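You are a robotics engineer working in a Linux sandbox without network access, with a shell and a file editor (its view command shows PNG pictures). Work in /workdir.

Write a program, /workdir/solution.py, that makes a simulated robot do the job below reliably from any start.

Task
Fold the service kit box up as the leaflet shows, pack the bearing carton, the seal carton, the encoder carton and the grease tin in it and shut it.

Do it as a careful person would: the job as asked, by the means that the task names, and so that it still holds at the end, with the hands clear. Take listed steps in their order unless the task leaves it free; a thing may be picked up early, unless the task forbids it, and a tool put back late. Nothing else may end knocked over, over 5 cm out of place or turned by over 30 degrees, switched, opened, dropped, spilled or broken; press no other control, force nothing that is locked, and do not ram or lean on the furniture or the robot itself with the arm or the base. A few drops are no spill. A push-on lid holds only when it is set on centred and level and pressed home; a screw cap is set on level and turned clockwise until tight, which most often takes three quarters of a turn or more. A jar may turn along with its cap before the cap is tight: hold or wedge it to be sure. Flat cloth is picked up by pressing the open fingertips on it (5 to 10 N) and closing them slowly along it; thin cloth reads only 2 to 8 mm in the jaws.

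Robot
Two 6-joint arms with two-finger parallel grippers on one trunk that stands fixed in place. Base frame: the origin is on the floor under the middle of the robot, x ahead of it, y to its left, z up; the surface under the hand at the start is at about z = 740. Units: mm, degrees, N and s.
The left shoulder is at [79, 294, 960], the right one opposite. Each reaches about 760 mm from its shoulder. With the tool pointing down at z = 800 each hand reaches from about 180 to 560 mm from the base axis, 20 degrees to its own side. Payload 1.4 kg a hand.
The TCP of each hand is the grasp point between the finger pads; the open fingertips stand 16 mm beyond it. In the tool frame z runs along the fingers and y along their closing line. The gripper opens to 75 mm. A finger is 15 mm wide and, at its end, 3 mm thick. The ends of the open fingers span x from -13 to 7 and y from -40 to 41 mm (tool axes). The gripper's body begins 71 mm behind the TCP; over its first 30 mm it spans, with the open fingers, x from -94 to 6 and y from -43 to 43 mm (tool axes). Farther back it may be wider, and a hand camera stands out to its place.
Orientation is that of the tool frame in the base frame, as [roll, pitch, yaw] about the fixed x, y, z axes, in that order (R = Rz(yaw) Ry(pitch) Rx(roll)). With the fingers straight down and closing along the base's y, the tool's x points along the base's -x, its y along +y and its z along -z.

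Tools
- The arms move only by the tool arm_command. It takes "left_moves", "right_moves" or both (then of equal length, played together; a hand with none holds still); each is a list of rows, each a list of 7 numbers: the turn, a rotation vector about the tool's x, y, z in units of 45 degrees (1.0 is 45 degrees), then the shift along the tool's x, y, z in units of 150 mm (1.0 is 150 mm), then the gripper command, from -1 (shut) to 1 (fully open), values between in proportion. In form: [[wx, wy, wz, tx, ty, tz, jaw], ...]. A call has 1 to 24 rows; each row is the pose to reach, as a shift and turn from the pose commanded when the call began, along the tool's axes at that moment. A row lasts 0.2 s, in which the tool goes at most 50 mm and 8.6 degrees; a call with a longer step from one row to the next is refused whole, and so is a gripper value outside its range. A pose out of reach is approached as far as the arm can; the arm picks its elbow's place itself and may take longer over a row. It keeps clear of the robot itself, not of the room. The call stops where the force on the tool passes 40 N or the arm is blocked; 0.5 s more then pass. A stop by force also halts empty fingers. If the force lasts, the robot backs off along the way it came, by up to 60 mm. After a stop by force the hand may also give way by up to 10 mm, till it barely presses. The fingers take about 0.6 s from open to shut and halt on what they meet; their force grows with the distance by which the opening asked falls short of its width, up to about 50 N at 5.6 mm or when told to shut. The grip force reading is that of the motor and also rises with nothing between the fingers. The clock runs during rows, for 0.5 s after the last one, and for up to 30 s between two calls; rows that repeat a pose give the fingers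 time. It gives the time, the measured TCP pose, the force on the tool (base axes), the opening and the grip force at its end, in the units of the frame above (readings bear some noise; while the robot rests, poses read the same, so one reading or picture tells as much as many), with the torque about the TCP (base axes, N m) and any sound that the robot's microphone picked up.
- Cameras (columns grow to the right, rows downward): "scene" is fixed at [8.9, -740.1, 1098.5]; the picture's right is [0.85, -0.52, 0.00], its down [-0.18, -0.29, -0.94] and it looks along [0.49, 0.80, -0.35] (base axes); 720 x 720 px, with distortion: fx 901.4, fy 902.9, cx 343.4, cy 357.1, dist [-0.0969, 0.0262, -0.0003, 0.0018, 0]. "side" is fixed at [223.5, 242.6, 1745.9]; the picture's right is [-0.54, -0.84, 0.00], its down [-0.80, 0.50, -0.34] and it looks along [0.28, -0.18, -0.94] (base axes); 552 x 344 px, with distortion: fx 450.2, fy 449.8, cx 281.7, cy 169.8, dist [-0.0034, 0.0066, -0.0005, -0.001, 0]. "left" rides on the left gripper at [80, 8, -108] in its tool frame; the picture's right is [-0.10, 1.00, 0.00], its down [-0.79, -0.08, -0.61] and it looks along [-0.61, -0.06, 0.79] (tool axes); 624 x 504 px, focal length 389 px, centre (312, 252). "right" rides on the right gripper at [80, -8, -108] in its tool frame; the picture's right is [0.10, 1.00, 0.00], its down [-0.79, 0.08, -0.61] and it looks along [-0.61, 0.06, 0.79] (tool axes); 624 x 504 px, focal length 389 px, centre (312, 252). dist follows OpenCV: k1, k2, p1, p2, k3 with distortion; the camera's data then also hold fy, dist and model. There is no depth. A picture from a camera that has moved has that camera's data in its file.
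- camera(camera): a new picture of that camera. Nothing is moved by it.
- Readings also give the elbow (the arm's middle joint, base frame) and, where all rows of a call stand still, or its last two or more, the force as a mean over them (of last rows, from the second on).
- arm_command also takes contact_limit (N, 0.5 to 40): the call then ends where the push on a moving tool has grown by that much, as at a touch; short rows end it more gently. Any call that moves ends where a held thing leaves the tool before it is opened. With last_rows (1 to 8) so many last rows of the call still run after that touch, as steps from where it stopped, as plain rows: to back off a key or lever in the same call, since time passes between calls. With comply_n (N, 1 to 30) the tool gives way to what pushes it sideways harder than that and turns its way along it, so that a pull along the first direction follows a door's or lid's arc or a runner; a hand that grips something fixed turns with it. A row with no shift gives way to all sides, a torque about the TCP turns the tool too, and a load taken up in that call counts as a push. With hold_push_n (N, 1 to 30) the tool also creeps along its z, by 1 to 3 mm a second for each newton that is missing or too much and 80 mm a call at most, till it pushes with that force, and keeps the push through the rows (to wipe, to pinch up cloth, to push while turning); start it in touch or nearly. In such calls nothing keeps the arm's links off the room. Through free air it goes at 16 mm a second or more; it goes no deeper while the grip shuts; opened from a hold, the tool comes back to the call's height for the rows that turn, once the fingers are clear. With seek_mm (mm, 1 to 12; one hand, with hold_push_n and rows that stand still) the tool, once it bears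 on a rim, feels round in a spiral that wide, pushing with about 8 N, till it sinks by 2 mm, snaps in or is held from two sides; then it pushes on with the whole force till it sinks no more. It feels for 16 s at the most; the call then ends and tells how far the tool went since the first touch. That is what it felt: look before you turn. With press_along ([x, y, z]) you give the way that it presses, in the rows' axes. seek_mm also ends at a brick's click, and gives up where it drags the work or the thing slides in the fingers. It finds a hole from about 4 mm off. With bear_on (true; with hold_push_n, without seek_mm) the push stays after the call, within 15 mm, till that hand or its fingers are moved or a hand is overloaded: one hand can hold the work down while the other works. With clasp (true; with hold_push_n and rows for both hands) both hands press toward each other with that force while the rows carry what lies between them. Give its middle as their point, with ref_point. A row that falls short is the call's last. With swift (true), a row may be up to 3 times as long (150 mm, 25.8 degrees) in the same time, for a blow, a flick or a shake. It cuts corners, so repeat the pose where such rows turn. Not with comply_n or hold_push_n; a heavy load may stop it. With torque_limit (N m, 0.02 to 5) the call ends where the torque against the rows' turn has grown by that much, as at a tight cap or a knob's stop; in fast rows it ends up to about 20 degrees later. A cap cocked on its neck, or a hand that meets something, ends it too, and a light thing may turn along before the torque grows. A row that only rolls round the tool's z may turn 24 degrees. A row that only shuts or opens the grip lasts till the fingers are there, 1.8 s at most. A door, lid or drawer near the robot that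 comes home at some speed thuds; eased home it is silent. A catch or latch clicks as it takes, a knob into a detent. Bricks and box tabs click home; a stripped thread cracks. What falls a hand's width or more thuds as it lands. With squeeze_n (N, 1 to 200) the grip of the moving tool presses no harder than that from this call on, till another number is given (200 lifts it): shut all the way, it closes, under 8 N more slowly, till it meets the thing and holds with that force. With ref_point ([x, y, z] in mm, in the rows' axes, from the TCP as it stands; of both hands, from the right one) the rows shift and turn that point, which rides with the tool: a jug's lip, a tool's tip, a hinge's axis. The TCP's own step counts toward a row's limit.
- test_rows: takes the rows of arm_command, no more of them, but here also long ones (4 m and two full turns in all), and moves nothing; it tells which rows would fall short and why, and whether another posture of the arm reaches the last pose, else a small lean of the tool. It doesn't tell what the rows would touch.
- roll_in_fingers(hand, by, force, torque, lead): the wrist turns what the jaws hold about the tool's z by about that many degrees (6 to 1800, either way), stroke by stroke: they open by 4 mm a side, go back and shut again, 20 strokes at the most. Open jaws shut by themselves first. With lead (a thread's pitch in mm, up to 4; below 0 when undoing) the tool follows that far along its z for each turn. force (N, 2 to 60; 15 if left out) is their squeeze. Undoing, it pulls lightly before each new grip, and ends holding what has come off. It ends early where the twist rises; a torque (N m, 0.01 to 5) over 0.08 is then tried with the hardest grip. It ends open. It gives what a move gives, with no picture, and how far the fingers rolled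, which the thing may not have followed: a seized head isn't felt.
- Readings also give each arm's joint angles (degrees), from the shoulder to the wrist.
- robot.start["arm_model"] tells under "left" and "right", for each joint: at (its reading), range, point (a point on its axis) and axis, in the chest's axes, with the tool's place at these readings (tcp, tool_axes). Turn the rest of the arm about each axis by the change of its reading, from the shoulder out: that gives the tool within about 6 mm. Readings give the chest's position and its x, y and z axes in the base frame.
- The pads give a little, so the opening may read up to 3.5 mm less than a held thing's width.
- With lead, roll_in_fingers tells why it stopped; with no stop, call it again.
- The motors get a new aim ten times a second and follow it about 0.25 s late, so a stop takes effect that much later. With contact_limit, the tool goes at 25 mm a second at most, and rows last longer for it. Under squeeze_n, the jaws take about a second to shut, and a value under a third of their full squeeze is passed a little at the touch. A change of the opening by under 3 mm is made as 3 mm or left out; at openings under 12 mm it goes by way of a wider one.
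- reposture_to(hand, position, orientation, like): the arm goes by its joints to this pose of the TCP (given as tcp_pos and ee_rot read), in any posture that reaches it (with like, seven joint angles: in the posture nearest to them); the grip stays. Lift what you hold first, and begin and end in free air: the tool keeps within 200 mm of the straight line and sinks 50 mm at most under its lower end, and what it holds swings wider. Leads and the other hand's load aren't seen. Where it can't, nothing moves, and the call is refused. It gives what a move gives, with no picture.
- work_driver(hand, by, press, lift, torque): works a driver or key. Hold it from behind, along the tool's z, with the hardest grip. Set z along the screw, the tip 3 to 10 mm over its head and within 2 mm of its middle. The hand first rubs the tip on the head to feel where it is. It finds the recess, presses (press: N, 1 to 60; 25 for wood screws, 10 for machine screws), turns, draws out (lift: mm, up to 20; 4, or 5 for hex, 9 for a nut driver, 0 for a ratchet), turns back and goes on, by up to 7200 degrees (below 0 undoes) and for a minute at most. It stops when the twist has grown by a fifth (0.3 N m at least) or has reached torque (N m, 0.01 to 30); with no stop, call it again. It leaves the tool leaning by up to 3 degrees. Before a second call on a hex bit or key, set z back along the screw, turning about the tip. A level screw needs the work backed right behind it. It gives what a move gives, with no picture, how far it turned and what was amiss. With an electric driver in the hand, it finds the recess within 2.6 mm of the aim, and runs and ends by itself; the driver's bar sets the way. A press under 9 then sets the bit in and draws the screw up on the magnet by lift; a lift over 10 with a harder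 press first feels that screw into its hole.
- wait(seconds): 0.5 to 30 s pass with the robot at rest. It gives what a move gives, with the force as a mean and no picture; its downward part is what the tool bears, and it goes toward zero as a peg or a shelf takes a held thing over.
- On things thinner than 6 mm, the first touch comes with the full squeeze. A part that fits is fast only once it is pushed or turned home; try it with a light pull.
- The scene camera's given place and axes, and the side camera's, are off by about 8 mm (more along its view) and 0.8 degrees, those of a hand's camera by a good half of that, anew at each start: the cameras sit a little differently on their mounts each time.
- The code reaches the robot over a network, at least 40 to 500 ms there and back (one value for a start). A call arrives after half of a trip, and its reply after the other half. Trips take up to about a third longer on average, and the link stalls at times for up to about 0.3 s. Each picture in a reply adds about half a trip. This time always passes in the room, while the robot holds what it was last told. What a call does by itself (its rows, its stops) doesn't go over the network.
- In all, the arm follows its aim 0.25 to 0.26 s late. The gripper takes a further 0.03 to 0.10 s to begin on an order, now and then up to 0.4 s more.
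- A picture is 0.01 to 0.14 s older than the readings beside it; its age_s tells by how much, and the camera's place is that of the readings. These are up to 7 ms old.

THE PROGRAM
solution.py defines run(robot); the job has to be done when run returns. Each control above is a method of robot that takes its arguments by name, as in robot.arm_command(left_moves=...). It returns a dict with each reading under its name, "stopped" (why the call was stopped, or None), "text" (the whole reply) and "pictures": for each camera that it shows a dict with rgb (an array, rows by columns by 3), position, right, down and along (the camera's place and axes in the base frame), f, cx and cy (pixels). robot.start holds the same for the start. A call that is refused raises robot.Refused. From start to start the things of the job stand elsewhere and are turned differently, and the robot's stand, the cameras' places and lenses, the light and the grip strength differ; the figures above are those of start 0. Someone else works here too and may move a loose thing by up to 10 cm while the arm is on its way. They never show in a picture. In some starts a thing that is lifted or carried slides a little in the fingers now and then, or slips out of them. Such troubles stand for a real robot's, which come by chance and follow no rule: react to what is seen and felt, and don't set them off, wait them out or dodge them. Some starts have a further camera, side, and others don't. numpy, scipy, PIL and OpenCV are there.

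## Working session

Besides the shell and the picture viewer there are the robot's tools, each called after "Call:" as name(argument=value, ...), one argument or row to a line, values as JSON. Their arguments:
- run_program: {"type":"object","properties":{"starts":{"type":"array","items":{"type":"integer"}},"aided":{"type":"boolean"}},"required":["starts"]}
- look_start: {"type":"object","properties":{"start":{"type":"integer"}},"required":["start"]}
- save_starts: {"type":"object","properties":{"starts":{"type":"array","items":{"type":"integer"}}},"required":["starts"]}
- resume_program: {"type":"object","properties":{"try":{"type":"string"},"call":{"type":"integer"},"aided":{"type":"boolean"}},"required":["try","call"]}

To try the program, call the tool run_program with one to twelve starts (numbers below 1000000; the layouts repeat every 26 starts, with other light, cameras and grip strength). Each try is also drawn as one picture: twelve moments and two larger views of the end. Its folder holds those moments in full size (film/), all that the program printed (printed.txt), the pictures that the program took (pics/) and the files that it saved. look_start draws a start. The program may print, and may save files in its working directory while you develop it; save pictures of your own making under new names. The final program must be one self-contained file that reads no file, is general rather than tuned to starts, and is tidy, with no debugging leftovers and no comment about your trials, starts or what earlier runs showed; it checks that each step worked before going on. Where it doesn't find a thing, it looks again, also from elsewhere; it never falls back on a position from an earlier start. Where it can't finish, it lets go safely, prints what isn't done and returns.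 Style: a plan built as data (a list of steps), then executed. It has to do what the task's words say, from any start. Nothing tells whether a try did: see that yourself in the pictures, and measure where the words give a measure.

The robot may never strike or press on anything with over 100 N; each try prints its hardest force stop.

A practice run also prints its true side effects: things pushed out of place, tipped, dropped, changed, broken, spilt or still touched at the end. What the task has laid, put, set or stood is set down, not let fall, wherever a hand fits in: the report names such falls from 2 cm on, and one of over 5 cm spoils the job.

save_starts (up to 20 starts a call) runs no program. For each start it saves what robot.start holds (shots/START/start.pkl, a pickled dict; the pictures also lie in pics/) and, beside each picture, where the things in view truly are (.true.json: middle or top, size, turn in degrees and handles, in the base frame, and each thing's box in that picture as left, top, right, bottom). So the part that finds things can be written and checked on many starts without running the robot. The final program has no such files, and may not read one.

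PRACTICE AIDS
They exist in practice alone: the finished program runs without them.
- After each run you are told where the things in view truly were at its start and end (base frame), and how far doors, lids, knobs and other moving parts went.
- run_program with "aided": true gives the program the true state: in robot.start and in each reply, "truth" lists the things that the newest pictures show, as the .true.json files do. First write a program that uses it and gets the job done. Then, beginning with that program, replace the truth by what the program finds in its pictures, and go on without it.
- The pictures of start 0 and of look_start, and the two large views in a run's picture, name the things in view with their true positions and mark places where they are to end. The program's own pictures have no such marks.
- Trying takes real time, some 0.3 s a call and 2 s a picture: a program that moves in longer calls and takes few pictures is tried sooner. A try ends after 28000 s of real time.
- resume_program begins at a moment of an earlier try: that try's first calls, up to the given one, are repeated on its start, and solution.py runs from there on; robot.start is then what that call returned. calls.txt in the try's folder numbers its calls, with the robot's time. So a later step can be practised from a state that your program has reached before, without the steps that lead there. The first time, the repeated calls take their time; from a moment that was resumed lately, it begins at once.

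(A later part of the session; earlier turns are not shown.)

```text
truly, parts that move: service kit box left lid wing turns from 90 (shut) to 0 (open) degrees: 0 at the start, 0 to 169.5 on the way, 92.2 at the end; service kit box lid turns from 90 (shut) to 0 (open) degrees: 0 at the start, -0.8 to 94.4 on the way, 94.3 at the end; service kit box left back ear turns from 90 (shut) to 0 (open) degrees: 0 at the start, -34 to 160.7 on the way, 89.6 at the end; service kit box back wall turns from 90 (shut) to 0 (open) degrees: -0 at the start, -0.5 to 90.5 on the way, 87.8 at the end; service kit box lid flap turns from 90 (shut) to 0 (open) degrees: 0 at the start, 0 to 127.9 on the way, 85.5 at the end; service kit box left front ear turns from 90 (shut) to 0 (open) degrees: -0 at the start, -39 to 157.1 on the way, 89.6 at the end; service kit box left side turns from 90 (shut) to 0 (open) degrees: 0 at the start, 0 to 149.7 on the way, 90.4 at the end; service kit box right lid wing turns from 90 (shut) to 0 (open) degrees: 0 at the start, 0 to 169.9 on the way, 92.2 at the end
twist front ear-: stopped in row 1 (left hand): the force on the tool passed its limit at 40 N (the readings are from after the stop); the commanded pose is now the measured one

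start 12: the program ran to its end; ended at 1329 s after 724 calls; force stops 3, the hardest at 40 N; side effects: none; picture: runs/116_start12/film.png
truly, at the start (base frame, mm): service kit box middle [373.0, 33.0, 741.0], turned 2.0 degrees; bearing carton middle [631.0, -111.0, 748.0], turned -131.0 degrees; service kit box inside top [373.0, 35.0, 743.0], turned 2.0 degrees; seal carton middle [333.0, -304.0, 748.0], turned -23.0 degrees; encoder carton middle [513.0, 360.0, 749.0], turned -12.0 degrees; grease tin middle [294.0, 548.0, 749.0], turned 152.0 degrees; service kit box lid middle [367.0, 245.0, 741.0], turned to 0.0 degrees (shut 90.0, open 0.0); service kit box lid flap middle [364.0, 343.0, 741.0], turned to 0.0 degrees (shut 90.0, open 0.0); service kit box left lid wing middle [260.0, 245.0, 741.0], turned to 0.0 degrees (shut 90.0, open 0.0); service kit box left front ear middle [258.0, -77.0, 741.0], turned to -0.0 degrees (shut 90.0, open 0.0); service kit box left side middle [255.0, 30.0, 741.0], turned to 0.0 degrees (shut 90.0, open 0.0); service kit box right lid wing middle [474.0, 251.0, 741.0], turned to 0.0 degrees (shut 90.0, open 0.0); service kit box front wall middle [376.0, -75.0, 741.0], turned to -0.0 degrees (shut 90.0, open 0.0); service kit box back wall middle [370.0, 142.0, 741.0], turned to -0.0 degrees (shut 90.0, open 0.0); service kit box wall top middle [377.0, -105.0, 741.0], turned to -0.0 degrees (shut 90.0, open 0.0); service kit box inner wall middle [378.0, -134.0, 741.0], turned to -0.0 degrees (shut 90.0, open 0.0)
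truly, at the end (base frame, mm): service kit box middle [402.0, -9.0, 742.0], turned -6.0 degrees; bearing carton middle [631.0, -111.0, 748.0], turned -131.0 degrees; service kit box inside top [402.0, -7.0, 743.0], turned -6.0 degrees; seal carton middle [333.0, -304.0, 748.0], turned -23.0 degrees; encoder carton middle [513.0, 360.0, 749.0], turned -12.0 degrees; grease tin middle [294.0, 548.0, 749.0], turned 152.0 degrees; service kit box left lid wing middle [317.0, 215.0, 747.0], turned to 15.6 degrees (shut 90.0, open 0.0); service kit box lid middle [422.0, 201.0, 741.0], turned to 0.0 degrees (shut 90.0, open 0.0); service kit box left back ear middle [347.0, 77.0, 769.0], turned to 86.2 degrees (shut 90.0, open 0.0); service kit box back wall middle [412.0, 99.0, 742.0], turned to -0.1 degrees (shut 90.0, open 0.0); service kit box lid flap middle [432.0, 299.0, 742.0], turned to 0.5 degrees (shut 90.0, open 0.0); service kit box right lid wing middle [509.0, 196.0, 762.0], turned to 91.3 degrees (shut 90.0, open 0.0); service kit box wall top middle [394.0, -87.0, 795.0], turned to 88.0 degrees (shut 90.0, open 0.0); service kit box left side middle [310.0, 0.0, 768.0], turned to 89.1 degrees (shut 90.0, open 0.0); service kit box right back ear middle [472.0, 64.0, 769.0], turned to 87.0 degrees (shut 90.0, open 0.0); service kit box front wall middle [394.0, -90.0, 768.0], turned to 89.5 degrees (shut 90.0, open 0.0)
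truly, parts that move: service kit box lid turns from 90 (shut) to 0 (open) degrees: 0 at the start, -0.3 to 1.3 on the way, 0 at the end; service kit box lid flap turns from 90 (shut) to 0 (open) degrees: 0 at the start, 0 to 0.5 on the way, 0.5 at the end; service kit box left lid wing turns from 90 (shut) to 0 (open) degrees: 0 at the start, -0.1 to 101.4 on the way, 15.6 at the end; service kit box left front ear turns from 90 (shut) to 0 (open) degrees: -0 at the start, -10.6 to 156.6 on the way, 89.6 at the end; service kit box left side turns from 90 (shut) to 0 (open) degrees: 0 at the start, 0 to 141.9 on the way, 89.1 at the end; service kit box right lid wing turns from 90 (shut) to 0 (open) degrees: 0 at the start, 0 to 168.6 on the way, 91.3 at the end; service kit box front wall turns from 90 (shut) to 0 (open) degrees: -0 at the start, -0.7 to 90.9 on the way, 89.5 at the end; service kit box back wall turns from 90 (shut) to 0 (open) degrees: -0 at the start, -1.6 to 0.2 on the way, -0.1 at the end
pinch side+: stopped in row 4 (right hand): the force on the tool passed its limit at 40 N (the readings are from after the stop); the commanded pose is now the measured one
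pinch wing+: the left hand does not get to its place

start 13: the program ran to its end; ended at 1564 s after 676 calls; force stops 1, the hardest at 40 N; side effects: none; picture: runs/116_start13/film.png
truly, at the start (base frame, mm): service kit box middle [534.0, 48.0, 741.0], turned 25.0 degrees; bearing carton middle [588.0, -228.0, 748.0], turned -158.0 degrees; service kit box inside top [533.0, 50.0, 743.0], turned 25.0 degrees; seal carton middle [730.0, -265.0, 748.0], turned -167.0 degrees; encoder carton middle [463.0, 500.0, 749.0], turned -108.0 degrees; grease tin middle [372.0, 420.0, 749.0], turned -127.0 degrees; service kit box left lid wing middle [347.0, 199.0, 741.0], turned to 0.0 degrees (shut 90.0, open 0.0); service kit box left back ear middle [382.0, 97.0, 741.0], turned to 0.0 degrees (shut 90.0, open 0.0); service kit box lid middle [446.0, 241.0, 741.0], turned to 0.0 degrees (shut 90.0, open 0.0); service kit box lid flap middle [405.0, 330.0, 741.0], turned to 0.0 degrees (shut 90.0, open 0.0); service kit box back wall middle [489.0, 147.0, 741.0], turned to -0.0 degrees (shut 90.0, open 0.0); service kit box left side middle [426.0, -1.0, 741.0], turned to 0.0 degrees (shut 90.0, open 0.0); service kit box right lid wing middle [542.0, 288.0, 741.0], turned to 0.0 degrees (shut 90.0, open 0.0); service kit box right back ear middle [596.0, 195.0, 741.0], turned to 0.0 degrees (shut 90.0, open 0.0); service kit box right side middle [641.0, 97.0, 741.0], turned to 0.0 degrees (shut 90.0, open 0.0); service kit box left front ear middle [471.0, -99.0, 741.0], turned to -0.0 degrees (shut 90.0, open 0.0)
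truly, at the end (base frame, mm): service kit box middle [415.0, -1.0, 742.0], turned 15.0 degrees; bearing carton middle [588.0, -228.0, 748.0], turned -158.0 degrees; service kit box inside top [415.0, 1.0, 743.0], turned 15.0 degrees; seal carton middle [730.0, -265.0, 748.0], turned -167.0 degrees; encoder carton middle [463.0, 500.0, 749.0], turned -108.0 degrees; grease tin middle [372.0, 424.0, 749.0], turned -131.0 degrees; service kit box inner wall middle [438.0, -88.0, 802.0], turned to 61.3 degrees (shut 90.0, open 0.0); service kit box wall top middle [445.0, -110.0, 787.0], turned to 39.1 degrees (shut 90.0, open 0.0); service kit box right back ear middle [458.0, 95.0, 771.0], turned to 82.2 degrees (shut 90.0, open 0.0); service kit box left front ear middle [373.0, -94.0, 771.0], turned to 88.2 degrees (shut 90.0, open 0.0); service kit box left back ear middle [316.0, 77.0, 770.0], turned to 38.3 degrees (shut 90.0, open 0.0); service kit box front wall middle [441.0, -95.0, 763.0], turned to 53.2 degrees (shut 90.0, open 0.0); service kit box back wall middle [387.0, 104.0, 742.0], turned to -0.0 degrees (shut 90.0, open 0.0); service kit box lid middle [361.0, 203.0, 741.0], turned to 0.0 degrees (shut 90.0, open 0.0); service kit box right front ear middle [499.0, -61.0, 771.0], turned to 86.7 degrees (shut 90.0, open 0.0); service kit box right lid wing middle [463.0, 234.0, 742.0], turned to 0.2 degrees (shut 90.0, open 0.0)
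truly, parts that move: service kit box left lid wing turns from 90 (shut) to 0 (open) degrees: 0 at the start, 0 to 0 on the way, 0 at the end; service kit box left back ear turns from 90 (shut) to 0 (open) degrees: 0 at the start, -32.5 to 155.6 on the way, 38.3 at the end; service kit box lid turns from 90 (shut) to 0 (open) degrees: 0 at the start, -0.2 to 1.1 on the way, 0 at the end; service kit box lid flap turns from 90 (shut) to 0 (open) degrees: 0 at the start, 0 to 0 on the way, 0 at the end; service kit box back wall turns from 90 (shut) to 0 (open) degrees: -0 at the start, -1.4 to 0.7 on the way, -0 at the end; service kit box left side turns from 90 (shut) to 0 (open) degrees: 0 at the start, 0 to 148.3 on the way, 84.9 at the end; service kit box right lid wing turns from 90 (shut) to 0 (open) degrees: 0 at the start, 0 to 0.2 on the way, 0.2 at the end; service kit box right back ear turns from 90 (shut) to 0 (open) degrees: 0 at the start, -15.9 to 153.8 on the way, 82.2 at the end
roll inner: stopped in row 3 (left hand): the arm was blocked; the commanded pose is now the measured one
roll inner: stopped in row 4 (left hand): the arm was blocked (hand on something outside); the commanded pose is now the measured one
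roll inner: stopped in row 4 (left hand): the arm was blocked (hand on something outside); the commanded pose is now the measured one
roll inner: the holding hand did not land on the card
roll inner: stopped in row 7 (left hand): the arm was blocked; the commanded pose is now the measured one

start 14: the program ran to its end; ended at 2071 s after 1065 calls; force stops 0; side effects: none; picture: runs/116_start14/film.png
truly, at the start (base frame, mm): service kit box middle [469.0, -101.0, 741.0], turned -8.0 degrees; bearing carton middle [482.0, -379.0, 748.0], turned 46.0 degrees; service kit box inside top [470.0, -99.0, 743.0], turned -8.0 degrees; seal carton middle [766.0, -225.0, 748.0], turned -146.0 degrees; encoder carton middle [486.0, 433.0, 749.0], turned -159.0 degrees; grease tin middle [501.0, 300.0, 749.0], turned 55.0 degrees; service kit box left front ear middle [337.0, -190.0, 741.0], turned to -0.0 degrees (shut 90.0, open 0.0); service kit box left side middle [352.0, -84.0, 741.0], turned to 0.0 degrees (shut 90.0, open 0.0); service kit box front wall middle [454.0, -208.0, 741.0], turned to -0.0 degrees (shut 90.0, open 0.0); service kit box wall top middle [450.0, -238.0, 741.0], turned to -0.0 degrees (shut 90.0, open 0.0); service kit box inner wall middle [445.0, -267.0, 741.0], turned to -0.0 degrees (shut 90.0, open 0.0); service kit box left lid wing middle [394.0, 127.0, 741.0], turned to 0.0 degrees (shut 90.0, open 0.0); service kit box left back ear middle [368.0, 22.0, 741.0], turned to 0.0 degrees (shut 90.0, open 0.0); service kit box right front ear middle [571.0, -224.0, 741.0], turned to -0.0 degrees (shut 90.0, open 0.0); service kit box back wall middle [485.0, 6.0, 741.0], turned to -0.0 degrees (shut 90.0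, open 0.0); service kit box right side middle [586.0, -118.0, 741.0], turned to 0.0 degrees (shut 90.0, open 0.0)
truly, at the end (base frame, mm): service kit box middle [453.0, -76.0, 741.0], turned 0.0 degrees; bearing carton middle [410.0, -112.0, 751.0], turned -180.0 degrees; service kit box inside top [453.0, -74.0, 743.0], turned 0.0 degrees; seal carton middle [489.0, -113.0, 751.0], turned -91.0 degrees; encoder carton middle [415.0, -37.0, 752.0], turned 89.0 degrees; grease tin middle [495.0, -39.0, 752.0], turned -42.0 degrees; service kit box wall top middle [453.0, -154.0, 795.0], turned to 84.3 degrees (shut 90.0, open 0.0); service kit box front wall middle [453.0, -158.0, 768.0], turned to 89.5 degrees (shut 90.0, open 0.0); service kit box inner wall middle [453.0, -151.0, 769.0], turned to 94.9 degrees (shut 90.0, open 0.0); service kit box lid flap middle [454.0, -1.0, 944.0], turned to 52.0 degrees (shut 90.0, open 0.0); service kit box left side middle [362.0, -75.0, 768.0], turned to 89.6 degrees (shut 90.0, open 0.0); service kit box left lid wing middle [366.0, 9.0, 858.0], turned to 87.8 degrees (shut 90.0, open 0.0); service kit box lid middle [454.0, 29.0, 858.0], turned to 48.5 degrees (shut 90.0, open 0.0); service kit box right side middle [545.0, -76.0, 768.0], turned to 89.0 degrees (shut 90.0, open 0.0); service kit box right lid wing middle [540.0, 8.0, 858.0], turned to 91.8 degrees (shut 90.0, open 0.0); service kit box left back ear middle [391.0, 4.0, 768.0], turned to 88.7 degrees (shut 90.0, open 0.0)
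truly, parts that move: service kit box left front ear turns from 90 (shut) to 0 (open) degrees: -0 at the start, -41.5 to 156.3 on the way, 89.6 at the end; service kit box left side turns from 90 (shut) to 0 (open) degrees: 0 at the start, 0 to 150.8 on the way, 89.6 at the end; service kit box front wall turns from 90 (shut) to 0 (open) degrees: -0 at the start, -0.1 to 91.7 on the way, 89.5 at the end; service kit box wall top turns from 90 (shut) to 0 (open) degrees: -0 at the start, -0.3 to 95.3 on the way, 84.3 at the end; service kit box inner wall turns from 90 (shut) to 0 (open) degrees: -0 at the start, -1.8 to 117.3 on the way, 94.9 at the end; service kit box left lid wing turns from 90 (shut) to 0 (open) degrees: 0 at the start, 0 to 161.1 on the way, 87.8 at the end; service kit box left back ear turns from 90 (shut) to 0 (open) degrees: 0 at the start, -41.4 to 156.2 on the way, 88.7 at the end; service kit box right front ear turns from 90 (shut) to 0 (open) degrees: -0 at the start, -17.9 to 156 on the way, 89.6 at the end
pinch wing+: the left hand does not get to its place
pack seal carton: it is out of reach
pack seal carton: it is not where it was
pack seal carton: it is not seen in the box
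shut lid: the box does not look as it should
shut lid: it is out of reach
fold flap: it is out of reach
fold flap: it is out of reach
fold flap: it is out of reach
fold flap: it is out of reach
fold flap: it is out of reach

start 15: the program ran to its end; ended at 1679 s after 802 calls; force stops 1, the hardest at 40 N; side effects: sk box right side is still touched; picture: runs/116_start15/film.png
truly, at the start (base frame, mm): service kit box middle [498.0, 43.0, 741.0], turned -1.0 degrees; bearing carton middle [551.0, -224.0, 748.0], turned 60.0 degrees; service kit box inside top [498.0, 44.0, 743.0], turned -1.0 degrees; seal carton middle [456.0, -417.0, 748.0], turned 165.0 degrees; encoder carton middle [402.0, 362.0, 749.0], turned -109.0 degrees; grease tin middle [523.0, 475.0, 749.0], turned -97.0 degrees; service kit box left front ear middle [378.0, -62.0, 741.0], turned to -0.0 degrees (shut 90.0, open 0.0); service kit box left lid wing middle [395.0, 260.0, 741.0], turned to 0.0 degrees (shut 90.0, open 0.0); service kit box left side middle [380.0, 45.0, 741.0], turned to 0.0 degrees (shut 90.0, open 0.0); service kit box left back ear middle [382.0, 153.0, 741.0], turned to 0.0 degrees (shut 90.0, open 0.0); service kit box wall top middle [495.0, -95.0, 741.0], turned to -0.0 degrees (shut 90.0, open 0.0); service kit box front wall middle [496.0, -66.0, 741.0], turned to -0.0 degrees (shut 90.0, open 0.0); service kit box inner wall middle [494.0, -125.0, 741.0], turned to -0.0 degrees (shut 90.0, open 0.0); service kit box lid middle [503.0, 254.0, 741.0], turned to -0.0 degrees (shut 90.0, open 0.0); service kit box back wall middle [500.0, 151.0, 741.0], turned to -0.0 degrees (shut 90.0, open 0.0); service kit box lid flap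 middle [505.0, 352.0, 741.0], turned to 0.0 degrees (shut 90.0, open 0.0)
truly, at the end (base frame, mm): service kit box middle [183.0, -150.0, 115.0], turned 130.0 degrees; bearing carton middle [553.0, -240.0, 748.0], turned 71.0 degrees; seal carton middle [456.0, -417.0, 748.0], turned 165.0 degrees; encoder carton middle [401.0, 365.0, 749.0], turned -108.0 degrees; grease tin middle [523.0, 475.0, 749.0], turned -97.0 degrees
truly, parts that move: service kit box left front ear turns from 90 (shut) to 0 (open) degrees: -0 at the start, -53.3 to 157.8 on the way, 89.6 at the end; service kit box left lid wing turns from 90 (shut) to 0 (open) degrees: 0 at the start, 0 to 0.6 on the way, 0.4 at the end; service kit box left side turns from 90 (shut) to 0 (open) degrees: 0 at the start, 0 to 153.5 on the way, 89.8 at the end; service kit box left back ear turns from 90 (shut) to 0 (open) degrees: 0 at the start, -53.3 to 155 on the way, 87.2 at the end; service kit box wall top turns from 90 (shut) to 0 (open) degrees: -0 at the start, -1 to 97.9 on the way, 81 at the end; service kit box front wall turns from 90 (shut) to 0 (open) degrees: -0 at the start, -1.6 to 90.5 on the way, 89.5 at the end; service kit box inner wall turns from 90 (shut) to 0 (open) degrees: -0 at the start, -1.1 to 108.4 on the way, 98.2 at the end; service kit box lid turns from 90 (shut) to 0 (open) degrees: -0 at the start, -0.2 to 2.5 on the way, -0 at the end
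pinch wing+: the left hand does not get to its place
pinch wing-: it is out of reach
fold wing-: the box does not look as it should
fold wing-: it is out of reach
pinch wing-: it is out of reach
pinch wing-: it is out of reach
pinch wing-: it is out of reach
pinch wing-: it is out of reach
```

```bash
cd /workdir; for s in 3 9 10; do echo "--- $s"; bash dev/br.sh 116_start$s | cut -c1-230; done
```

```text
--- 3
16 pinch side-  (R,(28,-1,15),52,1.0) -> 22 @396,-128,-22  t=74
31 pinch side-  (R,(28,-1,15),52,1.1) -> 42 @399,-131,-21  t=98
46 fold side-  (R,(0,-1,15),0.3) -> 68 @400,-134,-20  t=123
63 pinch side+  (R,(-55,1,0),52,3.3) -> 10 @400,-132,-21  t=145
77 pinch side+  (R,(-55,1,0),52,3.2) -> 25 @395,-128,-21  t=168
91 pinch side+  (R,(-55,1,0),52,2.9) -> 54 @391,-124,-22  t=191
106 fold side+  (R,(-55,1,0),0.6) -> 69 @389,-122,-23  t=214
123 press side-  (L,(28,1,42),1.4),(R,(45.0),-40,0.6) -> 78/0/-1(+3) @390,-123,-23  t=245
142 press side-  (L,(28,1,42),1.4),(R,(45.0),-40,0.6) -> 82/0/0 @391,-122,-23  t=282
162 press side+  (R,(-55,1,42),2.5),(L,(-45.0),40,0.3) -> 79/0/0 @392,-122,-23  t=320
182 press side+  (R,(-55,1,42),2.5),(L,(-45.0),40,0.3) -> 82/0/0 {203 awkward twist front ear- 5.6 to [ 380. -120.] 15.0} @384,-120,14  t=408
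215 twist front ear-  (R,(-1,0),0,2.0),(L,45,(160.0),0.2) -> 88/82 @386,-119,14  t=444
232 twist front ear+  (R,(1,15),25,2.4),(L,-45,(160.0),0.4) -> 88(+3)/82 {248 awkward twist back ear- 20.0 to [355. 40.] -15.0} @355,40,-15 fe-=88(+5) t=543
261 twist back ear-  (L,(-1,0),25,2.4),(R,0,(-160.0),0.2) -> 89(-3)/82 @354,38,-15 fe-=88(+5) t=578
278 twist back ear+  (L,(1,15),25,2.5),(R,45,(-160.0),0.5) -> 89(-3)/82 @355,38,-15  t=624
294 curl top  (R,(0,1,-8),1.8),(L,-15,20,0.4) -> 0/0 @354,39,-15  t=664
310 curl top  (R,(0,1,-8),1.2),(L,-15,20,1.0) -> 0/0 @354,38,-15  t=692
326 curl top  (R,(0,1,-8),2.1),(L,-15,20,0.7) -> 0/0 @354,38,-15  t=719
341 curl top  (R,(0,1,-8),1.9),(L,-15,20,1.3) -> 0/0 @354,37,-15  t=748
357 curl top  (R,(-15,1,-8),2.1),(L,-15,45,1.4) -> 0/0 @354,37,-15  t=776
373 curl top  (R,(0,1,-8),1.8),(L,-15,45,1.7) -> 0/0 {389 LEFT ['curl top', 'hoist front', 'roll inner', 'pinch wing+', 'fold wing+', 'pinch wing-', } @355,36,-15  t=805
--- 9
16 pinch flap  (L,(-30,-1,0),52,1.0) -> 21(+5) @324,55,-9 fl=21(+5) t=76
31 pinch flap  (L,(-30,-1,0),52,0.9) -> 55 @324,54,-9  t=98
45 fold flap  (L,(0,-1,15),0.3) -> 71 {63 awkward pinch side+ 4.0 to [355. -40.] -15.0} @355,-41,-15  t=164
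76 pinch side+  (R,(-55,1,0),52,2.7) -> 18(-3) @353,-40,-15  t=188
91 pinch side+  (R,(-55,1,0),52,2.7) -> 36 @353,-39,-15  t=211
106 fold side+  (R,(-55,1,0),0.6) -> 68 @350,-36,-16  t=236
123 pinch side-  (R,(55,-1,0),40,2.5) -> 15 @348,-36,-15  t=263
138 pinch side-  (R,(55,-1,0),40,2.9) -> 25 @349,-38,-15  t=286
152 pinch side-  (R,(55,-1,0),40,2.6) -> 35 @351,-39,-15  t=311
167 fold side-  (R,(55,-1,15),0.9) -> 70 @352,-41,-15  t=335
184 press side+  (R,(-55,1,42),2.2),(L,(-45.0),40,0.6) -> 78/0/0 @352,-41,-16  t=373
206 press side+  (R,(-55,1,42),2.2),(L,(-45.0),40,0.6) -> 81/0/0 @351,-41,-16  t=405
226 press side+  (R,(-28,1,42),2.1),(L,(-45.0),40,0.6) -> 84/0/0 @350,-41,-16  t=438
246 press side-  (L,(55,1,42),1.8),(R,(0.0),-40,0.7) -> 80/0/0 @352,-41,-16  t=476
266 press side-  (L,(-28,1,42),1.7),(R,(45.0),-110,0.6) -> 89/0/0 {285 awkward twist front ear- 20.0 to [380. -40.] 15.0} @382,-40,15  t=550
297 twist front ear-  (R,(-1,0),25,2.7),(L,0,(160.0),0.2) -> 89/88 @380,-41,14  t=585
313 twist front ear+  (R,(1,15),25,2.7),(L,-45,(160.0),0.5) -> 89(+3)/83 {330 awkward twist back ear- 20.0 to [355. 80.] -15.0} @356,80,-15  t=685
344 twist back ear-  (L,(-1,0),25,2.5),(R,0,(-160.0),0.2) -> 89(-4)/89 @357,80,-15  t=724
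362 twist back ear+  (L,(1,15),25,2.9),(R,45,(-160.0),0.5) -> 88/83 @358,80,-15  t=771
378 curl top  (R,(15,1,-8),1.8),(L,-15,20,0.8) -> 0/0 @357,80,-15  t=812
394 curl top  (R,(15,1,-8),1.7),(L,-15,20,0.8) -> 0/0 @357,80,-15  t=841
410 curl top  (R,(15,1,-8),2.0),(L,-15,20,1.1) -> 0/0 @357,79,-15  t=870
426 curl top  (R,(15,1,-8),3.2),(L,-15,45,1.1) -> 0/0 @357,79,-15  t=901
442 curl top  (R,(15,1,8),1.9),(L,-15,20,1.8) -> 0/0 @358,79,-15 fe-=89(+5) t=930
457 curl top  (R,(15,1,8),2.6),(L,-15,45,1.3) -> 0/0 {473 LEFT ['curl top', 'hoist front', 'roll inner', 'pinch wing+', 'fold wing+', 'pinch wing-', } @358,79,-15  t=960
--- 10
16 pinch side+  (L,(28,1,15),40,1.5) -> 14 @387,42,203  t=81
31 pinch side+  (L,(28,1,15),40,1.5) -> 22 @385,42,203  t=105
46 pinch side+  (L,(28,1,15),40,1.5) -> 30 @383,42,204  t=126
60 fold side+  (L,(0,1,15),0.4) -> 64 {78 awkward pinch side- 3.7 to [380. 120.] 225.0} @387,121,224  t=199
93 pinch side-  (L,(-55,-1,15),52,1.6) -> {104 ! stopped in row 9 (left hand): the force on the tool passed its limit at 40 N (the reading} 20 @386,122,224  t=225
107 pinch side-  (L,(-55,-1,15),52,1.6) -> 34 @385,121,224  t=248
122 fold side-  (L,(-55,-1,15),0.4) -> 69 @384,119,224  t=275
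140 press side+  (R,(55,-1,30),2.0),(L,(-0.0),-40,0.6) -> 77/0/0 @383,117,224  t=311
161 press side+  (R,(55,-1,30),2.0),(L,(-0.0),-40,0.6) -> 83/0/0 @383,116,224  t=355
182 press side-  (L,(0,-1,30),2.6),(R,(45.0),110,0.3) -> 82/0/0 @384,116,224  t=396
203 press side-  (L,(0,-1,30),2.6),(R,(45.0),110,0.3) -> 90/0/0 {224 awkward twist front ear+ 20.0 to [405. 160.] 180.0} @403,156,179  t=483
238 twist front ear+  (L,(-1,0),0,2.0),(R,45,(160.0),0.2) -> 85(+6)/84 @404,154,179 fe+=85(+6) t=522
256 twist front ear-  (L,(1,15),25,2.7),(R,0,(160.0),0.4) -> 89/90 {273 awkward twist back ear+ 20.0 to [405. 80.] 210.0} @401,79,210 fe+=85(+5) t=630
288 twist back ear+  (R,(-1,0),0,2.1),(L,0,(-160.0),0.1) -> 89/83 {305 awkward twist back ear- 20.0 to [405. -40.] 195.0} @401,-43,195 fe+=85(+5) t=722
320 twist back ear-  (R,(1,15),25,2.7),(L,-45,(-160.0),0.5) -> 88(-4)/90 @402,-44,194 fe+=85(+5) t=758
337 curl top  (L,(0,-1,8),1.2),(R,15,20,1.3) -> 0/0 @401,-44,194  t=798
353 curl top  (L,(0,-1,8),1.3),(R,15,20,1.2) -> 0/0 @401,-44,194 s+=78(+6) t=827
369 curl top  (L,(0,-1,20),1.9),(R,15,45,1.6) -> 0/0 @401,-44,194 s+=72(+13) t=857
385 curl top  (L,(-15,-1,8),2.7),(R,15,20,0.5) -> 0/0 @401,-44,194 s+=72(+12) t=889
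403 curl top  (L,(-15,-1,20),2.2),(R,15,20,1.8) -> 0/0 @400,-42,194 s+=72(+11) t=922
421 curl top  (L,(15,-1,8),2.8),(R,15,20,1.5) -> 0/0 {439 LEFT ['curl top', 'hoist front', 'roll inner', 'pinch wing-', 'fold wing-', 'pinch wing+', } @399,-42,194 s+=72(+10) t=954
```

```bash
cd /workdir; sed -n '/^294 ==/,/^326 ==/p' runs/116_start3/trace.txt | sed -E 's/ (lbe|rbe|lfe|rfe|ls|rs|s[-+]|[fb]e[-+])=-?[0-9]+(\([-+0-9]+\))?//g' | cut -c1-200; echo; sed -n '/^378 ==/,/^394 ==/p' runs/116_start9/trace.txt | sed -E 's/ (lbe|rbe|lfe|rfe|ls|rs|s[-+]|[fb]e[-+])=-?[0-9]+(\([-+0-9]+\))?//g'| cut -c1-200; echo;  sed -n '/^337 ==/,/^353 ==/p' runs/116_start10/trace.txt | sed -E 's/ (lbe|rbe|lfe|rfe|ls|rs|s[-+]|[fb]e[-+])=-?[0-9]+(\([-+0-9]+\))?//g'| cut -c1-200; for s in 1 6 7 8 11 12 13 14 15; do echo -n "$s: "; bash dev/br.sh 116_start$s | grep -E ' curl top' | cut -c1-120; done
```

```text
294 == curl top [('right', (0, 1, -8), 1.8), ('left', [-15, 20], 0.4)]
296 look l  [[1, 1, 0]] [(57, 0)] box 354,38,-15 d(5,-1,0.0)  t=643/1445/0.7
299 look r  [[2, -1, 0]] [(62, 0)] box 352,40,-15 d(3,1,0.1)  t=651/1454/0.7
304    touch out (107,-1) in (67,7) ph-12 w41 S4 [-1, -8, 0] 31mm 6° | [0, 4, 16] @349,39,-15
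305     out (42,60) in (3,53) ph10 w40 S0 [-6, -6, 1] 1mm 1° | [-2, 1, 15] @349,39,-15
306     out (52,62) in (12,54) ph11 w40 S0 [2, 3, -1] 4mm 1° | [-2, 2, 16] @349,39,-15
309 look r fr,to [[-1, 0, 0]] [(108, 8), (262, 2)] box 354,39,-15 d(5,-0,0.0)  t=664/1494/6.6
310 == curl top [('right', (0, 1, -8), 1.2), ('left', [-15, 20], 1.0)]
312 look l  [[-1, 0, 0]] [(62, 0)] box 354,39,-15 d(5,-0,0.0)  t=675/1517/0.8
315 look r  [[1, 0, 0]] [(78, 0)] box 353,39,-15 d(4,0,0.1)  t=680/1525/0.8
320    touch out (108,-1) in (68,7) ph-11 w41 S3 [-3, -8, 0] 32mm 6° | [-1, 4, 14] @349,39,-15
321     out (42,60) in (2,53) ph10 w40 S0 [-6, -5, 0] 2mm 1° | [-1, 1, 14] @349,39,-15
322     out (49,62) in (10,55) ph11 w40 S0 [2, 4, -1] 3mm 0° | [-1, 3, 14] @349,39,-15
325 look r fr,to [[-1, 1, 0]] [(114, 3), (254, 1)] box 354,38,-15 d(5,-1,-0.0)  t=692/1567/6.4
326 == curl top [('right', (0, 1, -8), 2.1), ('left', [-15, 20], 0.7)]

378 == curl top [('right', (15, 1, -8), 1.8), ('left', [-15, 20], 0.8)]
380 look l  [[2, 0, 0]] [(63, 0)] box 356,80,-15 d(-10,-1,-0.4) fl=71  t=790/1699/1.0
383 look r  [[2, 1, 0]] [(69, 0)] box 355,79,-16 d(-11,-2,-0.6) fl=71  t=798/1707/0.8
388    touch out (106,0) in (66,8) ph-11 w40 S3 [-1, -7, 0] 32mm 6° | [1, 3, 14] lf=71 @366,81,-15
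389     out (43,58) in (4,51) ph10 w40 S0 [3, 3, -1] 3mm 1° | [2, 0, 15] lf=71 @366,81,-15
390     out (52,61) in (13,54) ph11 w40 S0 [4, 4, -1] 3mm 1° | [1, 2, 15] lf=71 @366,81,-15
393 look r fr,to [[-2, -1, 0]] [(101, 0), (462, 1)] box 357,80,-15 d(-9,-1,-0.4) fl=71  t=812/1752/6.5
394 == curl top [('right', (15, 1, -8), 1.7), ('left', [-15, 20], 0.8)]

337 == curl top [('left', (0, -1, 8), 1.2), ('right', [15, 20], 1.3)]
339 look r  [[-1, 0, 0]] [(142, 4)] box 401,-44,194 d(-1,1,0.2)  t=776/1770/0.8
342 look l  [[-3, -2, 0]] [(91, 0)] box 400,-46,194 d(-2,-1,0.4)  t=785/1777/0.6
347    touch out (108,-2) in (68,7) ph-13 w41 S3 [-2, 6, 1] 33mm 6° | [0, -6, 14] @402,-45,-166
348     out (44,59) in (4,53) ph9 w40 S0 [0, 0, -1] 6mm 3° | [1, -3, 14] @402,-44,-166
349     out (53,61) in (13,55) ph9 w40 S0 [4, -3, -1] 9mm 3° | [0, -4, 15] @402,-44,-166
352 look l fr,to [[2, 2, 0]] [(105, 0), (305, 2)] box 401,-44,194 d(-1,0,0.1)  t=798/1817/6.1
353 == curl top [('left', (0, -1, 8), 1.3), ('right', [15, 20], 1.2)]
1: 361 curl top  (R,(15,1,-8),1.3),(L,-15,20,0.8) -> 0/13 @323,2,-15  t=776
377 curl top  (R,(15,1,-8),1.8),(L,-15,20,0.8) -> 0/39 @324,2,-15  t=803
6: 326 curl top  (L,(0,-1,8),1.4),(R,15,20,1.4) -> 0/0 @387,-0,181  t=720
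343 curl top  (L,(0,-1,8),1.3),(R,15,20,1.4) -> 0/0 @386,-1,181  t=750
359 curl top  (L,(0,-1,32),1.9),(R,-15,20,1.3) -> 0/0 @387,-1,181  t=780
375 curl top  (L,(0,-1,32),2.0),(R,-15,20,1.8) -> 0/2 @387,-0,181  t=810
391 curl top  (L,(-15,-1,8),2.3),(R,15,20,1.6) -> 0/29 {407 awkward hoist front 6.4 to [380. -80.] 180.0} @389,-78,181  
7: 373 curl top  (L,(-15,-1,8),1.3),(R,15,20,1.2) -> 0/0 @382,-41,180  t=813
390 curl top  (L,(-15,-1,8),1.3),(R,15,20,1.3) -> 0/0 @382,-41,180  t=840
405 curl top  (L,(-15,-1,32),2.3),(R,-15,20,0.9) -> 0/0 @383,-41,180  t=868
420 curl top  (L,(15,-1,8),1.6),(R,15,20,1.4) -> 0/0 @382,-40,180  t=896
435 curl top  (L,(-15,-1,8),2.0),(R,-15,45,1.8) -> 0/31 @383,-41,180 fe+=89(+5) t=925
8: 444 curl top  (R,(0,1,8),1.1),(L,-15,20,1.3) -> 1/0 @331,-40,-0 fe-=88(+5) t=937
461 curl top  (R,(0,1,8),1.1),(L,-15,20,1.2) -> 0/0 @331,-40,-0 fe-=88(+5) t=964
476 curl top  (R,(0,1,-8),1.6),(L,-15,20,1.3) -> -0(+3)/14(-7) @331,-38,-0 fe-=88(+5) to=14(-7) t=991
492 curl top  (R,(15,1,8),1.5),(L,-15,20,1.3) -> 0/36(+4) @332,-39,0 fe-=88(+5) t=1019
11: 385 curl top  (R,(0,1,-8),1.7),(L,-15,20,0.8) -> 0/0 @356,41,-15  t=851
401 curl top  (R,(0,1,-8),1.7),(L,-15,20,0.8) -> 0/0 @356,41,-15  t=879
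416 curl top  (R,(0,1,-8),2.3),(L,-15,20,0.9) -> 0/0 @356,41,-15  t=906
430 curl top  (R,(-15,1,-8),2.4),(L,-15,20,1.2) -> 0/7 @357,41,-15  t=935
446 curl top  (R,(0,1,-8),1.9),(L,-15,20,0.9) -> 0/31 {461 awkward hoist front 7.6 to [380. 0.] 15.0} @380,3,15  t=1021
12: 356 curl top  (R,(-15,1,8),0.9),(L,-15,20,1.4) -> 0/14(-5) @380,2,-0 to=14(-5) t=774
373 curl top  (R,(0,1,8),1.1),(L,-15,20,1.4) -> 0/39 @380,3,-0  t=803
13: 308 curl top  (R,(15,1,-8),2.0),(L,-15,20,1.2) -> 0/0 @353,38,-15  t=740
324 curl top  (R,(15,1,-8),1.9),(L,-15,20,1.2) -> 0/0 @353,38,-15  t=767
339 curl top  (R,(15,1,-8),2.2),(L,-15,20,1.9) -> 0/0 {354 awkward curl top 4.7 to [405. -80.] -30.0} @402,-80,-30  t=85
368 curl top  (R,(0,1,-8),3.2),(L,-15,20,1.4) -> 0/0 @402,-78,-30  t=884
384 curl top  (R,(0,1,-8),2.6),(L,-15,20,2.5) -> 0/0 @403,-79,-30  t=913
399 curl top  (R,(0,1,-8),3.5),(L,-15,20,1.6) -> 0/25(-3) {414 awkward hoist front 7.0 to [380. 40.] 15.0} @383,40,14  t
14: 336 curl top  (R,(0,1,8),0.9),(L,-15,20,1.1) -> 0/21 @388,38,-1 s-=79(+5) t=759
353 curl top  (R,(15,1,8),1.8),(L,-15,20,1.1) -> 0/46 @388,38,-1 s-=79(+5) t=788
15: 491 curl top  (R,(-15,1,8),0.6),(L,-15,20,1.1) -> 0/31 @430,5,16  t=1008
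```

```bash
cd /workdir; diff <(sed -n '/^class Curl/,/^class Hoist/p' tmp/dev_112/p7c_hem.py) <(sed -n '/^class Curl/,/^class Hoist/p' dev/p7c_hem.py); for r in 113_start0 113_start2 113_start4 113_start5 113_start17 113_start22; do echo -n "$r: "; bash dev/br.sh $r | grep -E ' curl top' | cut -c1-120; done
```

```text
5c5
<     SHAPES = ((0, 0, 0, 8), (6, 6, 6, 9), (10, 14, 12, 9), (11, 26, 15, 8), (11, 38, 16, 7), (11, 50, 17, 6), (10, 60, 18, 5))
---
>     SHAPES = ((0, 0, 0, 8), (6, 6, 6, 10), (10, 14, 12, 11), (11, 26, 15, 11), (11, 38, 16, 9), (11, 50, 17, 7), (10, 60, 18, 5))
7,8c7,8
<     @classmethod
<     def path(cls, box, crease):
---
>     def path(self, box, crease):
>         """The push aims at the front wall's crease, so that the three panels buckle and don't rise as one."""
10,13c10,15
<         for wall, top, inner, push in cls.SHAPES:
<             shape = box.folded({"front": wall, "top": top + rest * (1 - top / 90), "inner": inner})
<             point = shape.on("inner", crease.stance[0], cls.EDGE_V, -CARD / 2) - 57 * sind(rest) * EZ
<             path.append(Goal(point, crease.axes(0.4 * top - 10), cls.JAW, crease.outer_tip(cls.JAW), -push * crease.out + 2 * EZ * (0 < top < 20)))
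---
>         for wall, top, inner, push in self.SHAPES:
>             shape = box.folded({"front": wall + max(box.angles["front"], 0), "top": top + rest * (1 - top / 90), "inner": inner})
>             edge = shape.on("inner", crease.stance[0], self.EDGE_V, -CARD / 2)
>             force = push * (crease.point - edge) / np.linalg.norm(crease.point - edge) + 2 * EZ * (0 < top < 10)
>             point = edge - np.clip(self.edge_height(box), 0, 22) * EZ
>             path.append(Goal(point, crease.axes(0.4 * top - 10), self.JAW, crease.outer_tip(self.JAW), force))
15a18,23
>     def edge_height(self, box):
>         return box.on("inner", 0, self.EDGE_V, -CARD / 2)[2] - TABLE
> 
>     def progress(self, job):
>         return self.edge_height(job.box)
> 
17c25
<         return job.box.on("inner", 0, self.EDGE_V)[2] > TABLE + self.least
---
>         return super().done(job) and job.box.angles["top"] + job.box.angles["inner"] > 20 - 4 * self.tries
23c31
<         return {"front": (0, 25), "top": (0, 50)}
---
>         return {"front": (0, 25), "top": (0, 55)}
38c46,47
<         job.move(hand, beside.shifted(shift, force=-4 * EZ), path[0].shifted(shift, force=-4 * EZ - 3 * crease.out), step=8)
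---
>         job.move(hand, beside.shifted(shift, force=-4 * EZ), step=8)
>         braced(job, hand, [replace(path[0], force=path[0].force - 3 * EZ)], shift, down, step=10, hold=2)
40,41c49,50
<         for part in ([replace(path[0], force=path[0].force - 4 * EZ)] + path, path[-1:]):
<             shift = shift + 0.8 * np.clip(braced(job, hand, part, shift, down, step=25) * LEVEL, -12, 12)
---
>         for part in (path, path[-1:]):
>             shift = shift + 0.8 * np.clip(braced(job, hand, part, shift, down, step=20), -12, 12)
113_start0: 334 curl top  (R,(0,1,-8),1.4),(L,-15,20,0.9) -> 0/0 @362,1,-15  t=720
349 curl top  (R,(0,1,-8),1.4),(L,-15,20,0.9) -> 0/0 @362,2,-15  t=746
364 curl top  (R,(0,1,-8),1.4),(L,-15,20,0.9) -> 0/0 @362,4,-15  t=772
379 curl top  (R,(0,1,-8),1.7),(L,-15,20,1.4) -> 0/37 @363,3,-15  t=798
113_start2: 314 curl top  (R,(15,1,8),1.3),(L,-15,20,0.9) -> 0/0 @382,-1,-16  t=708
329 curl top  (R,(15,1,8),1.3),(L,-15,20,0.9) -> 0/0 @382,-1,-16  t=733
343 curl top  (R,(15,1,8),1.3),(L,-15,20,0.9) -> 11/0 @383,-1,-16  t=758
357 curl top  (R,(0,1,-8),1.3),(L,-15,20,1.2) -> 18(-9)/0(+16) @382,-2,-16 fr=18(-9) to=0(+16) t=784
113_start4: 394 curl top  (L,(0,-1,8),0.8),(R,15,20,1.2) -> 0/7 @385,-0,180 be-=90(-5) t=954
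410 curl top  (L,(0,-1,8),1.0),(R,15,20,1.2) -> 0/40 @386,-0,180 be-=90(-5) t=984
113_start5: 323 curl top  (R,(0,1,8),0.8),(L,-15,20,1.1) -> 0/4(-5) @330,-41,-0 fe-=89(+5) to=4(-5) t=709
338 curl top  (R,(0,1,8),0.8),(L,-15,20,1.3) -> 0/29(+3) @331,-42,-0 fe-=89(+5) t=732
113_start17: 317 curl top  (R,(0,1,-8),1.3),(L,-15,20,0.8) -> 11/2 {332 awkward hoist front 5.6 to [405. 0.] 15.0} @406,-1,14  t=741
113_start22: 323 curl top  (R,(-15,1,-20),1.6),(L,-15,20,0.9) -> 0/0 @353,0,-30  t=670
337 curl top  (R,(0,1,-20),1.6),(L,-15,20,0.9) -> 0/0 @354,-0,-30  t=694
352 curl top  (R,(0,1,-20),1.6),(L,-15,20,0.9) -> 0/0 @354,-0,-30  t=716
366 curl top  (R,(15,1,-20),2.1),(L,15,20,1.2) -> 13/-0 {381 awkward hoist front 20.0 to [355. -80.] 0.0} @357,-78,-1 fe
```

```bash
cd /workdir; ls old old2 tmp/dev_092; grep -n "Pinch(\|Curl(\|\"top\"" old/* old2/* tmp/dev_092/p7f* tmp/dev_092/p7b* 2>/dev/null | cut -c1-220 | head -20; for f in runs/11[0-6]_start*/trace.txt; do awk '/== curl top/{on=1;h=$0;sub(/.*== curl top /,"",h)} on&&/touch/{t=$3" "$4" "$7" "$8" "$9" "$10$11$12} on&&/fr,to/{m="0"; if(match($0,/ to=-?[0-9]+/))m=substr($0,RSTART+4,RLENGTH-4); if(match($0,/ fr=-?[0-9]+/))m=m" fr"substr($0,RSTART+4,RLENGTH-4); print substr(h,1,24),t,"->",m; on=0}' $f; done | sort -t'>' -k2 -n | awk 'NR%3==0' | cut -c1-110
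```

```text
old:
p6_plan.py
p7_job.py
p7b_twist.py
p7c_hem.py
p7d_lid.py
p7e_pack.py
p7f_slide.py

old2:
p1_math.py
p1b_shape.py
p2_robot.py
p3_box.py
p4_see.py
p5_belief.py
p6_plan.py
p7_job.py
p7b_twist.py
p7c_hem.py
p7d_lid.py
p7e_pack.py
p7f_slide.py
x3.py

tmp/dev_092:
br.sh
cal1.py
cal2.py
cal3.py
coll.py
core0.py
dbg.py
ed.py
exp0.py
fake.py
kin0.py
lg.py
mk.sh
mk0.sh
old_shape.py
p1_math.py
p1b_shape.py
p2_robot.py
p3_box.py
p4_see.py
p5_belief.py
p5b_find.py
p6_plan.py
p7_job.py
p7a_slide.py
p7b_fold.py
p7c_hem.py
p7d_lid.py
p7e_pack.py
p7f_main.py
replay.py
sheet.py
snaps.py
tr.sh
util.py
vis.py
x1.py
x2.py
x3.py
old/p7_job.py:122:    stiffness = 0.025 if name == "top" else 0.04 if PANELS[name].axis[0] else 0.092
old/p7c_hem.py:9:    return box.folded({"front": wall, "top": top, "inner": curl - top})
old/p7c_hem.py:16:        force = 1.4 * crease_moment("top", 0.83 * curl) / 58 * crease.ray(curl + 90) - 7 * crease.ray(curl) + 2 * EZ * (curl > 0)
old/p7c_hem.py:24:    wall0, curl0 = box.angles["front"], box.angles["top"] + box.angles["inner"]
old/p7c_hem.py:82:        job.look(hand, {"front": (0, 50), "top": (0, 60)})
old/p7c_hem.py:115:        press = max(crease_moment("top", 0.8 * curl - 28) / 33, crease_moment("inner", curl - 88) / HEM_LEVER) * crease.ray(178 + curl)
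old/p7d_lid.py:5:HELD_PANELS = ("front", "top", "inner", "side+", "side-", "front ear+", "front ear-")
old2/p3_box.py:32:        "top": panel("front", (0, -LID_V), -EX, both_halves([(89, -LID_V), (89, -ROLL_V)])),
old2/p3_box.py:33:        "inner": panel("top", (0, -ROLL_V), -EX, both_halves(
old2/p7_job.py:122:    stiffness = 0.025 if name == "top" else 0.04 if PANELS[name].axis[0] else 0.092
old2/p7c_hem.py:9:    return box.folded({"front": wall, "top": top, "inner": curl - top})
old2/p7c_hem.py:16:        force = 1.4 * crease_moment("top", 0.83 * curl) / 58 * crease.ray(curl + 90) - 7 * crease.ray(curl) + 2 * EZ * (curl > 0)
old2/p7c_hem.py:24:    wall0, curl0 = box.angles["front"], box.angles["top"] + box.angles["inner"]
old2/p7c_hem.py:82:        job.look(hand, {"front": (0, 50), "top": (0, 60)})
old2/p7c_hem.py:115:        press = max(crease_moment("top", 0.8 * curl - 28) / 33, crease_moment("inner", curl - 88) / HEM_LEVER) * crease.ray(178 + curl)
old2/p7d_lid.py:5:HELD_PANELS = ("front", "top", "inner", "side+", "side-", "front ear+", "front ear-")
tmp/dev_092/p7f_main.py:13:    rims = [[Pinch(name, 35, STARTED), Fold(name, angle, least)]
tmp/dev_092/p7f_main.py:21:    plan += [Curl("top", 32, 22), Hoist("front", 28, 18), Roll("inner", 100, 90)]
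tmp/dev_092/p7b_fold.py:76:class Pinch(Step):
[('left', (-15, -1, 8),  out (106,-2) ph-13 w41 S3 [-1,8,1] -> 0
[('left', (0, -1, 20), 1 out (108,-2) ph-12 w41 S4 [-5,9,1] -> 0
[('left', (0, -1, 8), 1. out (106,-3) ph-11 w40 S3 [0,8,2] -> 0
[('left', (15, -1, 8), 1 out (105,-3) ph-12 w40 S3 [-1,7,1] -> 0
[('right', (-15, 1, -8), out (107,-0) ph-11 w41 S3 [-2,-8,-1] -> 0
[('right', (0, 1, -8), 1 out (107,-1) ph-12 w41 S4 [-1,-8,0] -> 0
[('right', (0, 1, -8), 1 out (108,-1) ph-11 w41 S3 [-3,-8,0] -> 0
[('right', (0, 1, -8), 1 out (117,-4) ph-7 w39 S2 [4,-5,7] -> 0
[('right', (0, 1, -8), 1 out (79,7) ph-16 w40 S0 [0,-1,0] -> 0
[('right', (0, 1, -8), 2 out (108,1) ph-11 w41 S3 [-3,-8,0] -> 0
[('right', (0, 1, 8), 1. out (107,-2) ph-12 w41 S4 [-1,-8,-2] -> 0 fr1
[('right', (15, 1, -8),  out (107,-1) ph-11 w40 S3 [-1,-8,0] -> 0
[('right', (15, 1, -8),  out (108,-0) ph-11 w40 S2 [-2,-6,-1] -> 0
[('right', (15, 1, 8), 1 out (109,-2) ph-11 w40 S0 [-3,-2,1] -> 0
[('right', (15, 1, 8), 1 out (76,10) ph-18 w40 S0 [0,-1,0] -> 0
[('right', (0, 1, -8), 1 out (109,-3) ph-11 w40 S0 [0,-2,1] -> 2 fr11
[('right', (15, 1, 8), 3 out (109,-3) ph-7 w75 S1 [2,-3,0] -> 6
[('right', (15, 1, 8), 2 out (117,-5) ph-6 w75 S0 [-2,-6,9] -> 8
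[('right', (15, 1, -8),  out (107,-3) ph-11 w41 S3 [-1,-8,3] -> 13
[('right', (0, 1, -8), 2 out (106,-3) ph-7 w75 S1 [0,-2,2] -> 19
[('left', (0, -1, 8), 2. out (107,-4) ph-7 w75 S1 [2,1,2] -> 24
[('right', (0, 1, -8), 3 out (108,-1) ph-11 w41 S3 [-2,-6,0] -> 25 fr0
[('right', (0, 1, 8), 0. out (109,-3) ph-11 w40 S1 [1,-4,1] -> 29
[('right', (0, 1, -8), 1 out (107,-0) ph-11 w41 S3 [0,-7,1] -> 31
[('right', (0, 1, 8), 1. out (106,-2) ph-12 w41 S4 [-3,-10,5] -> 39
[('right', (15, 1, 8), 1 out (104,-3) ph-10 w41 S4 [-1,-9,7] -> 46
```

```bash
cd /workdir; for k in side flap wing; do echo -n "$k: "; for r in runs/113_start* runs/116_start*; do bash dev/br.sh $(basename $r) | python3 -c "
import sys,re
last=None;out=''
for l in sys.stdin:
    m=re.match(r'\d+ pinch (\S+).*?-> (?:\{.*?\} )*(-?\d+)?',l)
    if m and m[1].startswith('$k'):
        out+=(',' if m[1]==last else ' ')+(m[2] or 'x'); last=m[1]
print(out,end=' |')"; done; echo; done; sed -n '/== pinch flap/,/== fold flap/p' runs/116_start9/trace.txt | cut -c1-170
```

```text
side:  13,23,32 18,34 | 12,22,33 16,33 | 13,23,33 21,39 | 5,17,24,32 22,46 | 19,27 14,26,42 | 12,21,29 20,41 | 9,18,22,29,41 13,22,32 | 14,22,30 20,34 | 12,21,28,37 14,26,35 | 13,22,29 16,24,25,55 | 12,22,28,64 19,33 | 13,21,30 22,37 | 13,22,32 16,27,28 | 22,42 10,25,54 | 11,22,31 15,26,58 | 12,21,29,63 16,33 | 14,24,31,42 23,38 | 18,36 15,25,35 |
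flap:  15,23,30,61 | 11,20,26,31,64 | | 13,20,26,31,44 | 15,23,30,64 | 0,0,0,0,13,21,27,35 | 18,29,34 | | 18,24,32,38 | | | 16,24,32,66 | 17,26,33 | | 24,55 | 21,35 | 13,21,26,33 | 21,55 |
wing:  16,33 0,0,4,15,22,29,49 | 20,34 0,10,18,25,31 | | 22,35 11,19,26,36 | 21,39 14,22,28,38 | 22,35 18,24,31,61 | 17,26,37 12,22,28,34 | | 20,34 20,33 | 15,32,71 5,10,19,24,32 | | 23,63 14,22,26,32 | 20,34 | | 17,26,38 4,16,23,30,63 | 24,38 14,29,66 | 19,33 0,14,22,27,32 | |
16 == pinch flap [('left', [(-30, -1, 0), 52], 1.0)]
18 look l  [[-1, -4, 0]] [(119, 0)] box 325,63,-9 d(-10,-1,-0.0)  t=59/208/0.6
25    touch out (46,-3) in (-15,1) ph-3 w61 S4 [1, 1, 12] 23mm 3° | [1, -1, 0]  @335,66,-9
27    roll out (45,-3) in (-14,-0) ph-3 w58 S18 [1, 3, 20] 36mm 4° | [1, 0, 1]  @335,66,-9
28    roll out (21,28) in (-8,-0) ph43 w40 S20 [6, 4, 20] 72mm 17° | [2, 0, -1] lf=47 @334,56,-9
31 look l fl [[1, 7, 0]] [(54, 3), (457, 0)] box 324,55,-9 d(-9,-0,0.1) fl=21(+5)  t=76/230/3.2
31 == pinch flap [('left', [(-30, -1, 0), 52], 0.9)]
33 look l  [[0, 2, 0]] [(82, 1)] box 323,53,-9 d(-10,-2,0.0) fl=21(+3)  t=82/238/0.8
39    touch out (41,-2) in (-19,1) ph-3 w60 S8 [5, 2, 10] 23mm 3° | [1, 0, -1] lf=22 @333,56,-9
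41    roll out (41,-1) in (-19,-0) ph-1 w60 S15 [1, 4, 21] 36mm 4° | [1, 0, 0] lf=24 @333,56,-9
42    roll out (8,24) in (-18,-1) ph43 w36 S0 [1, 4, 22] 68mm 16° | [2, 0, 0] lf=103 @333,56,-9
45 look l fl [[0, -1, 0]] [(78, 1), (453, 0)] box 324,54,-9 d(-9,-2,0.1) fl=55  t=98/262/2.9
45 CHECKPOINT 45
45 == fold flap [('left', (0, -1, 15), 0.3)]
```

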